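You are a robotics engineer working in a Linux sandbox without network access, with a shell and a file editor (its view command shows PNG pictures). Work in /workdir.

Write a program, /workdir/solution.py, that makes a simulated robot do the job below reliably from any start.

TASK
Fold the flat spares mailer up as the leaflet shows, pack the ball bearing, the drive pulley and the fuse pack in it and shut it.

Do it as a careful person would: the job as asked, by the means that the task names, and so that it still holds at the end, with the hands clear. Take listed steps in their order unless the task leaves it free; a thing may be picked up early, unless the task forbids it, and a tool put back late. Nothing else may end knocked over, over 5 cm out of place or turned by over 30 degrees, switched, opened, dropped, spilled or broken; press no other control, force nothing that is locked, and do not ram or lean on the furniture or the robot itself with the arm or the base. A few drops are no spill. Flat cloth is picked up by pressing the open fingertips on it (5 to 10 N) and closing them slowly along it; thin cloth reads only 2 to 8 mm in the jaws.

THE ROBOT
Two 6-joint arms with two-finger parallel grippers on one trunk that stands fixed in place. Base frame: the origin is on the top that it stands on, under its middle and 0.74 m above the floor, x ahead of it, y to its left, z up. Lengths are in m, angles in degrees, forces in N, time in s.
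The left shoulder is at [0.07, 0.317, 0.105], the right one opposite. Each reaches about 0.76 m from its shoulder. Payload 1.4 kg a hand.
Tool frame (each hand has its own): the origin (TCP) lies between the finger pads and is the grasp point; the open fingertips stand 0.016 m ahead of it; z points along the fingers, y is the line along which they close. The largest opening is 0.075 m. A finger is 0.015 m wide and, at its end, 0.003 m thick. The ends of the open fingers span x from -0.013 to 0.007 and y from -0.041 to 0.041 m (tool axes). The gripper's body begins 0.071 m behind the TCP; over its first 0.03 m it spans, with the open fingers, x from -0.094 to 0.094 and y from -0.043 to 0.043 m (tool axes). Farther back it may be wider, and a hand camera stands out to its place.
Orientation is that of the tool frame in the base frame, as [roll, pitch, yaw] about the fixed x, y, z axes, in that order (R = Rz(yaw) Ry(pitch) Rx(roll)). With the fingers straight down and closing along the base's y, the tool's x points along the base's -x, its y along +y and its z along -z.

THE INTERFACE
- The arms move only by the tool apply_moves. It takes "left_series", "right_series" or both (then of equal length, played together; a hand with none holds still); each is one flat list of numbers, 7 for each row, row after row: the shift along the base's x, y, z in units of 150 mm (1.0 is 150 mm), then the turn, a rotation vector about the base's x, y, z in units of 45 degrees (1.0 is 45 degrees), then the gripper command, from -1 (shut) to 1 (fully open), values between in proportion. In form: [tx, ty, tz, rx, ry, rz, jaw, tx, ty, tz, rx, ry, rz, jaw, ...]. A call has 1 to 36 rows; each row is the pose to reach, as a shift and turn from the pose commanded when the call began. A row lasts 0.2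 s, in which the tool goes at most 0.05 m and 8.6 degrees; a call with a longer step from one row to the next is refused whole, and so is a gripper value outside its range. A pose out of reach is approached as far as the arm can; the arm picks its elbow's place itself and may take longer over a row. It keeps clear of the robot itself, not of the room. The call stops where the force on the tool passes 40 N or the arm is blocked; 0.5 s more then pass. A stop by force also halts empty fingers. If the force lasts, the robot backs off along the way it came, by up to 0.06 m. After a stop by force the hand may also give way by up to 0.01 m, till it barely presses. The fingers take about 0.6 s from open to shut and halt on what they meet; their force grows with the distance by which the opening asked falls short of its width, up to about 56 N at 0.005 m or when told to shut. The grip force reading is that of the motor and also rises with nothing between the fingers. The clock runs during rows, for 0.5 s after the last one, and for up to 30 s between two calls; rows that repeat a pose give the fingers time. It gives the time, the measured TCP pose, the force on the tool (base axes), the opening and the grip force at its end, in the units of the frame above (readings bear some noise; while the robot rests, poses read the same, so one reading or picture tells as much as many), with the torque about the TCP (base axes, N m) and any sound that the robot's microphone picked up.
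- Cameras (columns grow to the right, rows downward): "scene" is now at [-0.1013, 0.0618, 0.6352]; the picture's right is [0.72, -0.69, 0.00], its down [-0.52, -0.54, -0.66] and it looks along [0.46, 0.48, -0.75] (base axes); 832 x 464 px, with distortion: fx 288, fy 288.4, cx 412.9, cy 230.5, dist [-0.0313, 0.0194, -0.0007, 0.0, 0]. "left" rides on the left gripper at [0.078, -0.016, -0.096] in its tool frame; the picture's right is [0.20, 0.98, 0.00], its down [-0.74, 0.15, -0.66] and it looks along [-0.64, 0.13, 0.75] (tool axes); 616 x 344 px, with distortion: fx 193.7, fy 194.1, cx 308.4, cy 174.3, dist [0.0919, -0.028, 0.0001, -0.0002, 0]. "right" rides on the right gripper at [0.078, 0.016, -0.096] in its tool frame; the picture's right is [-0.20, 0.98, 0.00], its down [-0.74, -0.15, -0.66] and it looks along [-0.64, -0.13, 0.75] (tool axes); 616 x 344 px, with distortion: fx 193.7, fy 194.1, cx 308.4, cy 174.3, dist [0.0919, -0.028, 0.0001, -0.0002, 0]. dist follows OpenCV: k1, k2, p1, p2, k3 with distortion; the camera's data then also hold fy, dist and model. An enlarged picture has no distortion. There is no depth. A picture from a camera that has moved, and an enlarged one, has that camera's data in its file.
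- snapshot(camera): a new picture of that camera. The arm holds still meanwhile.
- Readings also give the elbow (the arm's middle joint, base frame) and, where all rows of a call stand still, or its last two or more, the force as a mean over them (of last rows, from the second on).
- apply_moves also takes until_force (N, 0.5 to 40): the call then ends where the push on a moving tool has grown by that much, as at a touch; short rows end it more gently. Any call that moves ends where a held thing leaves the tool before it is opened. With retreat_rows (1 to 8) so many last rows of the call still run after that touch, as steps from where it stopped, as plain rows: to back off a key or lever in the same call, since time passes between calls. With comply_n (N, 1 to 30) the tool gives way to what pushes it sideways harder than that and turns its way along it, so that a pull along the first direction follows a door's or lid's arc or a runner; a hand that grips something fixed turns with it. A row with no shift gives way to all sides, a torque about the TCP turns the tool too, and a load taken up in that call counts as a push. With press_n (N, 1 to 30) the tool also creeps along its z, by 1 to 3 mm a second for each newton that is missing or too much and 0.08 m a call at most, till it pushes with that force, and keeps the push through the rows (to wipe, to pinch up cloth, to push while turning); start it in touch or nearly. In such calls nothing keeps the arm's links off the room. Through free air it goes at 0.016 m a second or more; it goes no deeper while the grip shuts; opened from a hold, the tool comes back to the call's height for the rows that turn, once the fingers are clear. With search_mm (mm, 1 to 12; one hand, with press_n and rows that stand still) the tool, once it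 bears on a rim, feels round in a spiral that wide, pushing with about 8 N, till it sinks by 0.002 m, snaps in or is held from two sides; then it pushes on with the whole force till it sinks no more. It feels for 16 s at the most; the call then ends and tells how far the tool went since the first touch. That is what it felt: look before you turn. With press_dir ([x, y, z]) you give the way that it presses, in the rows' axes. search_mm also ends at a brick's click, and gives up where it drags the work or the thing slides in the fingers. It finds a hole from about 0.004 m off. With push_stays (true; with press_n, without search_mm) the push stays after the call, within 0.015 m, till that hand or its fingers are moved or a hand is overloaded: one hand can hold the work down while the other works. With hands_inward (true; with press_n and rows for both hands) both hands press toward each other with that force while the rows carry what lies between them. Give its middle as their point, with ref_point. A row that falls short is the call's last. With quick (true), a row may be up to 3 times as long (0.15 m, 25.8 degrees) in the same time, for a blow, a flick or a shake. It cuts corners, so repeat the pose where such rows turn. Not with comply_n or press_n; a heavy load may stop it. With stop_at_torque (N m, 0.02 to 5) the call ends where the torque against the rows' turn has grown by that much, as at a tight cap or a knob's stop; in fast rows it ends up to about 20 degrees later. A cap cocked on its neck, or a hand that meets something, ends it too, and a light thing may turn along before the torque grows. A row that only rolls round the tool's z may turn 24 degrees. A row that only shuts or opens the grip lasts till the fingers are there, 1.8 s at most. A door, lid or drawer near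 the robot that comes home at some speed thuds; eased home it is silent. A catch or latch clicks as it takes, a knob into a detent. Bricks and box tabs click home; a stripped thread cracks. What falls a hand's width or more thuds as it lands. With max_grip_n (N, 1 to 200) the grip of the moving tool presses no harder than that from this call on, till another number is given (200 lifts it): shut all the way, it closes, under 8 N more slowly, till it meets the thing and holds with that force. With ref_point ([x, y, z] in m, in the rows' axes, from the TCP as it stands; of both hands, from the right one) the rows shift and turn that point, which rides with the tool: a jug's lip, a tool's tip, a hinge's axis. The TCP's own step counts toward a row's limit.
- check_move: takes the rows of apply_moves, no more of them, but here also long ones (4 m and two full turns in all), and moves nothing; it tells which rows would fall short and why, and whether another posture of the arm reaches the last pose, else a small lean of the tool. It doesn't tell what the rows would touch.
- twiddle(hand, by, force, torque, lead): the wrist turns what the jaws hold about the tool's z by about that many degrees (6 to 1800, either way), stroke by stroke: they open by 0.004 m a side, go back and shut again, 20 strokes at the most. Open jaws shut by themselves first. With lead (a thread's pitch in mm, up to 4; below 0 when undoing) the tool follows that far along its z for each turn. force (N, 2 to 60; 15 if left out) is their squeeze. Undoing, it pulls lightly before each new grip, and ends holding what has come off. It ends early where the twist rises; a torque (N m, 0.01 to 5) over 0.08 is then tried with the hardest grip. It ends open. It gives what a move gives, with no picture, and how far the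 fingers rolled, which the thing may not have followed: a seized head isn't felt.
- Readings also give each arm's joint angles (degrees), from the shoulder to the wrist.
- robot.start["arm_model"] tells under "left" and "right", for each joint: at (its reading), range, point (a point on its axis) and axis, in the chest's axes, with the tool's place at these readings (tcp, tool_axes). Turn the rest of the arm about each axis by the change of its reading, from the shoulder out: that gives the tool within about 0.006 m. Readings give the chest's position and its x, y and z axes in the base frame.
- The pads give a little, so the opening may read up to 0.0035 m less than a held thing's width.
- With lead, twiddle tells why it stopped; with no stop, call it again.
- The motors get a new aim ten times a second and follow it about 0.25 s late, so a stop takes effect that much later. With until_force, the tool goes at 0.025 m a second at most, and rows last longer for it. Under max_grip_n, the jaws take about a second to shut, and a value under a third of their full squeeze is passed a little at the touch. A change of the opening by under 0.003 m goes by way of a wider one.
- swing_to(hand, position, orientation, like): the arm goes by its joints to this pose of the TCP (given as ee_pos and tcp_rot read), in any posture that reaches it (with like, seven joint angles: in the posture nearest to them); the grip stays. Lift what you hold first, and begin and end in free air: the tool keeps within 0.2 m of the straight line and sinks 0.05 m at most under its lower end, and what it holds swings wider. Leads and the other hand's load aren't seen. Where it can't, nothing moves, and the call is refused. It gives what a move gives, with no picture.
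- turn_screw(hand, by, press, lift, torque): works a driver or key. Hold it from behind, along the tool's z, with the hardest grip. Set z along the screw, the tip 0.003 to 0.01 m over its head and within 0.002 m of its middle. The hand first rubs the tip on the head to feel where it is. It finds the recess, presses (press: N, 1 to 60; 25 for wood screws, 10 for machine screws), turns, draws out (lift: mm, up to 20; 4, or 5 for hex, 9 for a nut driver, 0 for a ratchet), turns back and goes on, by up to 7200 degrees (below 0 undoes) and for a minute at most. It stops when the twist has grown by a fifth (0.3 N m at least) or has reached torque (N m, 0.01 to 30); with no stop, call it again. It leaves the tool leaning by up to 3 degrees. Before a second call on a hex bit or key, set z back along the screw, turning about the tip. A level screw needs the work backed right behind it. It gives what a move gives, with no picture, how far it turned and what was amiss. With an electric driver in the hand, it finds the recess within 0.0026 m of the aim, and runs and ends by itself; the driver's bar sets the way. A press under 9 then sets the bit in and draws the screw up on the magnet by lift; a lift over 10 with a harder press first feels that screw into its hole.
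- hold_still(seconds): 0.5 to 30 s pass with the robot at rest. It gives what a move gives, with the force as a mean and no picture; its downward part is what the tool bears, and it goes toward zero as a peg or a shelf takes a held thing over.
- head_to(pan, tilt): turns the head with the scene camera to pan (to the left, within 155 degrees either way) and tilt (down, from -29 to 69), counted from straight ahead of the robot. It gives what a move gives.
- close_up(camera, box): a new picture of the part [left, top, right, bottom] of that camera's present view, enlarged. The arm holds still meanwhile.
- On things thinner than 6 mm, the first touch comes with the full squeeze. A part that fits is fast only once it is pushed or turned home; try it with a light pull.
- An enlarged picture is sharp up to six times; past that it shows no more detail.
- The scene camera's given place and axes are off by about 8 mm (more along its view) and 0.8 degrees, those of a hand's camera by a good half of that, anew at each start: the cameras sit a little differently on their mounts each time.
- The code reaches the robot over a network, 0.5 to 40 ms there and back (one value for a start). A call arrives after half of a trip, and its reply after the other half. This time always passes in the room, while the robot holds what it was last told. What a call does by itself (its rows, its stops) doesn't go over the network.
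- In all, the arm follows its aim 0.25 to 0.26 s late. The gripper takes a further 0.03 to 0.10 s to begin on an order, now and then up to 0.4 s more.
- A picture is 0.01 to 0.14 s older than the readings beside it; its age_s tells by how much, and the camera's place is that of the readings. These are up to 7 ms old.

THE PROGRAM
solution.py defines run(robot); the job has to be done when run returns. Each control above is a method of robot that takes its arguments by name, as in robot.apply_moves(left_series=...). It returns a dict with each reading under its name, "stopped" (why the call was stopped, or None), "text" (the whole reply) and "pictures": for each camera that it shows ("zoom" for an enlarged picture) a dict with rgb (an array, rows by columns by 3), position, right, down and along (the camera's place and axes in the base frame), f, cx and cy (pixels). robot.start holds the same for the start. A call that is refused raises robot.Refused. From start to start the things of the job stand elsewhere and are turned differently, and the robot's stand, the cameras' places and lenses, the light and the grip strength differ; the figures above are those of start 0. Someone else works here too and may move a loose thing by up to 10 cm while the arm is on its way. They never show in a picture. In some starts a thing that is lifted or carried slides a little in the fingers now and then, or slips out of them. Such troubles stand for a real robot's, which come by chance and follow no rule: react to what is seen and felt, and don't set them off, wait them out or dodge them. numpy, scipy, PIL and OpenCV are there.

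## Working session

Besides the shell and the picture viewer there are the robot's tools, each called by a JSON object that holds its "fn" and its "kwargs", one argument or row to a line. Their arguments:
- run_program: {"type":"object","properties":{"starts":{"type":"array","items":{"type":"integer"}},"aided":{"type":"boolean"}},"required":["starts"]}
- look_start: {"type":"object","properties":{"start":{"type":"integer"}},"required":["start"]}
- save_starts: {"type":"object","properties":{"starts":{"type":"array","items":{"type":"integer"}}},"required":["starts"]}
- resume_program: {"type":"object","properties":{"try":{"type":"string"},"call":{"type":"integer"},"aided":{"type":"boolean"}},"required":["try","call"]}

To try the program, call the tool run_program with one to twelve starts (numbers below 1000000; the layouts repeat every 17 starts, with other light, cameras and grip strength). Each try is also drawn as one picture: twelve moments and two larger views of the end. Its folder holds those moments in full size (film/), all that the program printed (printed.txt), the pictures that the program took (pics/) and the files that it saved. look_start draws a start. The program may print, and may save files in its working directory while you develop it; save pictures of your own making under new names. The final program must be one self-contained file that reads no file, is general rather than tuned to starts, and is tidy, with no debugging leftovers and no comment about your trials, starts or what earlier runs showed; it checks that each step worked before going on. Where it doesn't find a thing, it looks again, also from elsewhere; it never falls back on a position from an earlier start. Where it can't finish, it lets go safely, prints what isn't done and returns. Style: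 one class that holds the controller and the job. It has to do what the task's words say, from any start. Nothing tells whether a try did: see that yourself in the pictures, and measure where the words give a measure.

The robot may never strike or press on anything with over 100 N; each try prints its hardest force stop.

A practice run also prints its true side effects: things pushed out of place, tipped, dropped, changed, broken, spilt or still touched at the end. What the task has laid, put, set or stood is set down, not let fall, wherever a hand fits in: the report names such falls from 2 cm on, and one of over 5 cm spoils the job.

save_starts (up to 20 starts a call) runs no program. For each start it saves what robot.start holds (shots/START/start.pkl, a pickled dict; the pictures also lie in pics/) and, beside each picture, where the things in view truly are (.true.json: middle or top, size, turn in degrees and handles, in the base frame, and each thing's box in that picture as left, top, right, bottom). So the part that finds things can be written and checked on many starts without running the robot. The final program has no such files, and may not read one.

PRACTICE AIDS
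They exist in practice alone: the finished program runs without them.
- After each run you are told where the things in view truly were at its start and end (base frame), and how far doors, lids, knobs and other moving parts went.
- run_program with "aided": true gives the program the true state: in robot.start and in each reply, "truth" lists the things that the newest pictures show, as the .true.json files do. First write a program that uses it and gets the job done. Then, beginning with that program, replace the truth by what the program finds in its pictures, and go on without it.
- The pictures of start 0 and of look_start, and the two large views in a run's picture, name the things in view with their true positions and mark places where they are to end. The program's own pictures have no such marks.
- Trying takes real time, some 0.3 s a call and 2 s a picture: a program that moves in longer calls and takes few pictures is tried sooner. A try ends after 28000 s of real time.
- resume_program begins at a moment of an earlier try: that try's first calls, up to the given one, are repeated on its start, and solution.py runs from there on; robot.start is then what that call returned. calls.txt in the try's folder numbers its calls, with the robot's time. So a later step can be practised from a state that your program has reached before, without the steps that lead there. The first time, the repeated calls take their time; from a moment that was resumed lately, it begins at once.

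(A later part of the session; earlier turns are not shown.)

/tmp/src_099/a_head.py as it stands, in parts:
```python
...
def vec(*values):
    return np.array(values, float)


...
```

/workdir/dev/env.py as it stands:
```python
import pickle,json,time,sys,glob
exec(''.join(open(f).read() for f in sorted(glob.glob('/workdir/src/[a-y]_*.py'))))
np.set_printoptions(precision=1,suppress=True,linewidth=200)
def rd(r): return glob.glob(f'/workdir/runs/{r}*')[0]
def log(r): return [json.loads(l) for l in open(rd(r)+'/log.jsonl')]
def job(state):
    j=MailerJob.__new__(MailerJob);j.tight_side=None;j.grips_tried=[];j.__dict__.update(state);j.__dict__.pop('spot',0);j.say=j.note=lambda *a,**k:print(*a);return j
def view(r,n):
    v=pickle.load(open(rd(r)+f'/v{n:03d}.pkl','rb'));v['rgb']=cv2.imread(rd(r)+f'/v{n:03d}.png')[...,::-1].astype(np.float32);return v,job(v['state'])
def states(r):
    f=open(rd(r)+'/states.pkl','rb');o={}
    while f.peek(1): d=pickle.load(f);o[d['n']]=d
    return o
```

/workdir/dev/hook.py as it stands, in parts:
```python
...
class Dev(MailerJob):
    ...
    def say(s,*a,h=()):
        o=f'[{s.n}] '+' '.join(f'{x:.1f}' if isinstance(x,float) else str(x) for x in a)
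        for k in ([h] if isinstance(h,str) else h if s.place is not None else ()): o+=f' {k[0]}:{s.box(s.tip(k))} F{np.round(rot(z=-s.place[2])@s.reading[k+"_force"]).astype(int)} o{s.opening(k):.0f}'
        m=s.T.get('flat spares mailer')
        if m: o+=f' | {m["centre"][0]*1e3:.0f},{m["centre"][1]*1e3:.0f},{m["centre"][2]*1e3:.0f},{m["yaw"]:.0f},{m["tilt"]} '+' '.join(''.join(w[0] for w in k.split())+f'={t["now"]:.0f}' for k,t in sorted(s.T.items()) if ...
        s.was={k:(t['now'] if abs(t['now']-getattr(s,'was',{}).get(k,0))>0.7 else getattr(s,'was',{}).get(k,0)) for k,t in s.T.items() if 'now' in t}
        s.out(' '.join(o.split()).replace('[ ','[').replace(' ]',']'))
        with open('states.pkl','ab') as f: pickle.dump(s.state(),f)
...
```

```bash
cd /workdir && python3 - <<'E'
exec(open('/workdir/dev/env.py').read())
for l in log('102_start1066'):
    if 281<=l['n']<=302:
        r=l['r'];T=l['T'];m=T['flat spares mailer']
        f=lambda h:f"{(1e3*vec(*r[h+'_ee_pos'])).round()} F{vec(*r[h+'_force']).round()} o{1e3*r[h+'_opening']:.0f}" if h+'_force' in r else ''
        print(l['n'],l['c'][:5],' '.join((f('left')+' | '+f('right')).split()),[round(T[k]['now']) for k in('front wall','wall top','inner wall','left side','right side')],m['centre'],m['yaw'])
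E
sed -n '/def hold_down/,/^$/p' src/d_fold.py src/c_blank.py; cat dev/latch.py; grep -B30 -m1 "squeezed" runs/102_start1066/say.txt | grep obs | tail -4 | cut -c1-200; for s in 1074 1083 1013; do echo $s; grep -A14 -m1 squeezed runs/102_start$s/say.txt | grep -v "^  obs\|(" | cut -c1-60 | head -9; done
```

```text
281 apply [256. 135. 14.] F[-2. 0. 25.] o0 | [207. 0. 22.] F[ 5. 5. -3.] o8 [91, 56, 123, 92, 90] [0.253, 0.084, 0.002] -75.0
282 apply [180. 115. 66.] F[ 2. -2. 23.] o0 | [207. -1. 22.] F[ 3. 4. -3.] o8 [91, 58, 122, 92, 90] [0.255, 0.082, 0.002] -76.0
283 apply [180. 115. 65.] F[-0. 0. 23.] o0 | [207. 2. 23.] F[ 1. 1. -2.] o12 [90, 69, 109, 92, 90] [0.255, 0.082, 0.002] -76.0
284 apply [180. 115. 65.] F[-0. 0. 22.] o0 | [207. 2. 23.] F[4. 3. 0.] o9 [90, 70, 110, 92, 90] [0.255, 0.082, 0.002] -76.0
285 apply [180. 115. 65.] F[ 0. 0. 21.] o0 | [207. 2. 23.] F[ 3. 4. -2.] o15 [90, 70, 108, 92, 90] [0.255, 0.082, 0.002] -76.0
286 apply [180. 115. 65.] F[-1. 1. 22.] o0 | [207. 3. 23.] F[4. 2. 0.] o9 [90, 70, 110, 92, 90] [0.255, 0.082, 0.002] -76.0
287 apply [178. 117. 64.] F[ 0. -0. 27.] o0 | [207. 3. 23.] F[3. 3. 0.] o9 [90, 70, 110, 92, 90] [0.255, 0.082, 0.002] -76.0
288 apply [177. 117. 64.] F[-0. -1. 26.] o0 | [206. 3. 24.] F[ 3. 4. -2.] o12 [90, 70, 109, 92, 90] [0.255, 0.082, 0.002] -76.0
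289 apply [177. 117. 64.] F[ 0. -1. 26.] o0 | [207. 3. 24.] F[1. 3. 0.] o9 [90, 70, 110, 92, 90] [0.255, 0.082, 0.002] -76.0
290 apply [177. 117. 64.] F[ 0. -1. 26.] o0 | [207. 4. 24.] F[ 1. 2. -2.] o14 [90, 70, 108, 92, 90] [0.255, 0.082, 0.002] -76.0
291 apply [178. 117. 64.] F[ 0. 0. 27.] o0 | [207. 4. 24.] F[ 2. 3. -0.] o9 [90, 70, 110, 92, 90] [0.255, 0.082, 0.002] -76.0
292 apply [177. 117. 64.] F[ 1. -1. 30.] o0 | [207. 4. 24.] F[1. 0. 1.] o9 [90, 70, 110, 92, 90] [0.255, 0.082, 0.002] -76.0
293 apply [177. 117. 64.] F[ 2. 0. 31.] o0 | [207. 4. 24.] F[ 1. 2. -2.] o12 [90, 70, 109, 92, 90] [0.255, 0.082, 0.002] -76.0
294 apply [177. 117. 64.] F[ 2. -0. 31.] o0 | [206. 4. 24.] F[ 1. 2. -1.] o8 [90, 70, 110, 92, 90] [0.255, 0.082, 0.002] -76.0
295 apply [177. 117. 64.] F[ 2. -0. 29.] o0 | [206. 4. 24.] F[ 2. 1. -1.] o14 [90, 72, 107, 92, 90] [0.255, 0.082, 0.002] -76.0
296 apply [177. 117. 64.] F[ 2. 0. 31.] o0 | [206. 3. 24.] F[ 1. 3. -0.] o9 [90, 74, 107, 92, 90] [0.255, 0.081, 0.002] -76.0
297 apply [187. 108. 96.] F[-1. 1. -3.] o0 | [206. 4. 24.] F[1. 2. 1.] o9 [90, 73, 107, 92, 90] [0.255, 0.081, 0.002] -76.0
298 apply [184. 110. 96.] F[ 0. -0. -4.] o0 | [206. 4. 25.] F[ 0. 0. -2.] o28 [88, 54, 103, 92, 90] [0.248, 0.08, 0.002] -77.0
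299 apply [242. 292. 119.] F[-5. -1. -3.] o0 | [206. 4. 25.] F[ 2. -0. -2.] o30 [88, 51, 103, 92, 90] [0.246, 0.081, 0.002] -77.0
300 apply [242. 294. 120.] F[-5. -0. -4.] o0 | [ 248. -306. 121.] F[5. 2. 2.] o34 [89, 47, 116, 92, 88] [0.328, -0.321, 0.06] -146.0
301 close | [89, 47, 116, 92, 88] [0.328, -0.321, 0.06] -146.0
302 close | [52, 40, 77, 92, 89] [0.328, -0.33, 0.002] -155.0
    def hold_down(self, hand, x, y, force=22, hold=(10, 22), z=CARD, point=(0, 0, 0)):
        """Presses the mailer onto the bench at a point on the hand's own side."""
        spot = self.at(SIDE[hand] * x, y, z)
        self.go(hand, *self.lift(hand, 70),
                dict(to=vec(*spot[:2], 70), axes=self.hold(hand, *hold), jaw=0, point=point, swing=True),
                dict(to=spot + (0, 0, 12)), dict(to=spot, speed=25), dict(force=(0, 0, -force)))

exec(open('/workdir/dev/env.py').read())
for d in sorted(glob.glob('/workdir/runs/*')):
    r=d.split('/')[-1]
    if r[:3]<sys.argv[1]: continue
    try: t=open(d+'/say.txt').read()
    except: continue
    L=None
    for m in re.finditer(r'\n\[(\d+)\] ((?:\S+,\S+,\S+ F\S+ -?\d+/-?\d+/-?\d+/-?\d+/-?\d+ ;\d+ ){7})\|',t):
        n=int(m[1]);L=L or {l['n']:l for l in log(r)};T=L[n-7]['T']
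        if T['back wall']['now']>10: continue
        g=lambda k,T=T:f"{T[k]['now']:.0f}"
        P=re.findall(r'(\S+),(\S+),(\S+) F\S+ (\S+) ;',m[2]);rest=t[m.end():];e=re.search(r'AGAIN latch|OK 4|FAILED',rest)
        tr=re.search(r'TROUBLE roll_front (.{0,30})',rest[:e.end()]) if e else None
        print(r,n,'sides',g('left side'),g('right side'),'ears',g('left front ear'),g('right front ear'),'f',g('front wall'),g('wall top'),g('inner wall'),'x',' '.join(p[0] for p in P[2:]),'/'.join(P[-1][3].split('/')[:3]),e and e[0][:5],tr[1] if tr else '')
obs253 [244.3 94.1 -79.4] err[ 0.7 -0.2 0.3] 163 1.00 ls=83-1 rs=87-1 lfe=94+2
obs257 [258. 94.2 -74.8] err[ 0.8 -0.2 0.1] 165 1.00
obs269 [259.8 92.9 -74.8] err[ 1. -0.1 0.1] 176 1.00 ls=92-1 rs=87-1 front=42-1 inner=52+5
obs269 [259.8 92.9 -74.8] err[ 1. -0.1 0.1] 176 1.00 ls=92-1 rs=87-1 front=42-1 inner=52+6
1074
[360] squeezed r:[55.7 -68.8 6.6] F[-3 5 -2] o8 | 280,6,2,-9
[362] 56,-68.3,7.8 F-0,1,-2 90/71/108/90/88 ;362 | 283,6,2,-
[363] 56,-68.5,7.9 F-0,2,-0 90/72/109/90/88 ;363 | 283,6,2,-
[364] 56,-68.6,7.9 F-1,2,-2 90/72/107/90/88 ;364 | 283,6,2,-
[365] 56,-68.5,7.9 F-1,3,0 90/72/108/90/88 ;365 | 283,6,2,-9
  >>367 heard: click, click
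[367] 56,-68.5,8.0 F-1,2,-2 90/82/97/90/89 ;367 | 283,6,2,-9
obs372 [269.5 -4.4 -92.4] err[ 0.4 -0.5 -0.4] 165 0.98 front
obs372 [269.4 -5.5 -92.2] err[ 0.3 -1.5 -0.1] 88 0.90 ls=92-
1083
[436] squeezed r:[57.8 -68.4 4.7] F[0 2 0] o8 | 252,84,2,-76
[438] 55,-65.9,6.1 F-2,2,-2 90/69/109/90/91 ;438 | 252,84,2,
[439] 55,-65.8,6.3 F-4,5,1 90/70/110/90/91 ;439 | 252,84,2,-
  >>440 heard: click, click
[440] 54,-65.9,8.5 F-2,3,0 90/82/98/90/91 ;440 | 253,85,2,-7
obs445 [245.3 97.7 -75.3] err[ 0.2 -0.3 0.1] 195 1.00 front=
obs445 [245.3 100.1 -75.8] err[ 0.3 2. -0.4] 86 0.88 ls=89+1
obs452 [245.1 97.4 -75.2] err[ 0.1 -0.3 -0.1] 213 1.00
[452] OK 4 fold_front | 254,85,2,-76,0 iw=88 wt=91
1013
[257] squeezed r:[61.2 -69.1 5.] F[-1 4 0] o8 | 281,30,1,-88
[259] 58,-66.2,6.1 F-2,2,0 90/70/105/90/90 ;259 | 284,30,2,-
[260] 58,-68.1,6.4 F-2,2,-0 90/70/110/90/90 ;260 | 285,30,2,
  >>261 heard: click, click
[261] 57,-68.7,6.7 F-3,1,-1 90/81/98/90/90 ;261 | 285,30,2,-
obs266 [272.6 28.5 -88.2] err[ 0.1 -0.1 -0.2] 163 1.00 front
obs266 [272.7 28.5 -88.2] err[ 0.1 -0.1 -0.2] 135 0.90 ls=90
obs273 [271.7 28.1 -88.4] err[ 0.1 -0.4 -0.1] 213 0.98
[273] OK 4 fold_front | 284,30,2,-89,0 bw=-1 iw=86 wt=93
```

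```bash
cd /workdir && python3 - <<'E'
exec(open('/workdir/dev/env.py').read())
for d in sorted(glob.glob('/workdir/runs/*')):
    r=d.split('/')[-1]
    if r[:3]<'083': continue
    try: t=open(d+'/say.txt').read()
    except: continue
    ms=list(re.finditer(r'\[(\d+)\] squeezed.*? o(\d+) ',t))
    if not ms: continue
    L={l['n']:l for l in log(r)}
    for m in ms:
        if int(m[2])>20: continue
        n=int(m[1]);c=re.search(r'>>(\d+) heard: click',t[m.end():]);k=int(c[1])-n if c else -1
        l=L[n+1];T=l['T'];h='left' if l['r']['left_opening']<.002 else 'right'
        print(r[:3]+r[9:],f"k{k} F{l['r'][h+'_force'][2]:.0f} s{T['left side']['now']:.0f}/{T['right side']['now']:.0f}",end=' | ')
print()
# plain runs: number of 1.5 s shake calls after the squeeze
for d in sorted(glob.glob('/workdir/runs/09[249]_*')+glob.glob('/workdir/runs/100_*')):
    C=[l.split() for l in open(d+'/calls.txt')];T=np.array([float(c[1]) for c in C]);dt=np.diff(T)
    s=''.join('s' if 1.45<x<1.66 and c[3]=='apply_moves' else 'L' if x>4.5 and c[3]=='apply_moves' else '.' if c[3]=='apply_moves' else 'p' for x,c in zip(dt,C[1:]))
    print(d[-4:],[len(m[1]) for m in re.finditer(r'[s.]{9,}L((?:s+\.{0,1})+)',s) if 560<T[m.start()]<900],end=' ')
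E
```

```text
08314 k4 F32 s92/90 | 08315 k4 F32 s90/90 | 08316 k2 F29 s90/90 | 08318 k4 F30 s90/90 | 08328 k4 F31 s90/90 | 0834 k4 F29 s90/89 | 0835 k4 F30 s90/90 | 0838 k2 F30 s90/90 | 0839 k4 F30 s90/90 | 08413 k4 F31 s90/90 | 08414 k4 F31 s90/90 | 08420 k8 F30 s92/90 | 08428 k4 F30 s90/90 | 08435 k4 F29 s90/90 | 08436 k4 F30 s90/90 | 08437 k-1 F26 s82/92 | 08437 k-1 F23 s92/74 | 08441 k4 F31 s90/90 | 08444 k4 F28 s90/90 | 0845 k2 F31 s89/88 | 08537 k2 F28 s89/88 | 08612 k6 F32 s92/91 | 08620 k4 F31 s89/88 | 08629 k-1 F40 s92/90 | 08634 k4 F30 s90/90 | 08636 k4 F32 s90/90 | 08637 k4 F30 s91/89 | 08640 k4 F34 s89/88 | 08644 k2 F30 s90/89 | 08663 k2 F29 s91/89 | 08757 k5 F23 s89/89 | 08757 k-1 F25 s89/89 | 08757 k-1 F22 s89/89 | 08761 k5 F24 s89/89 | 08763 k5 F27 s92/90 | 08912 k5 F34 s92/92 | 08929 k-1 F27 s90/90 | 08946 k5 F31 s90/90 | 08951 k3 F24 s90/90 | 08952 k3 F24 s90/90 | 08953 k5 F25 s90/90 | 08954 k3 F25 s90/90 | 08957 k5 F25 s90/90 | 08958 k3 F26 s90/90 | 08962 k3 F30 s90/90 | 08966 k5 F25 s91/90 | 08967 k5 F24 s90/89 | 09029 k4 F30 s90/89 | 09354 k2 F25 s90/90 | 1021013 k4 F24 s90/90 | 1021066 k-1 F23 s92/90 | 1021074 k7 F26 s92/90 | 1021083 k4 F24 s91/91 | 
1000 [] 1001 [] 1002 [3] 1003 [] 1004 [3] 1005 [3] 1006 [] 1007 [3] 1008 [] 1009 [] 1010 [] 1011 [] 1012 [] 1013 [] 1014 [1] 1015 [] 1016 [] 1026 [] 1029 [] 1030 [4] 1031 [] 1032 [] 1033 [] 1049 [] 1013 [] 1015 [] 1050 [] 1051 [] 1052 [] 1053 [] 1054 [] 1055 [] 1056 [3] 1057 [3] 1058 [] 1059 [] 1060 [3] 1061 [] 1062 [] 1063 [] 1064 [] 1065 [] 1066 [] 1074 [] 1081 [] 1082 [] 1083 [] 1100 [] 
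```

```bash
cd /workdir; wc -l src/*.py
```

```text
   347 src/a_head.py
   115 src/a_track.py
    99 src/a_view.py
   388 src/b_ctrl.py
   273 src/c_bench.py
   126 src/c_blank.py
   330 src/d_fold.py
   248 src/f_job.py
  1926 total
```

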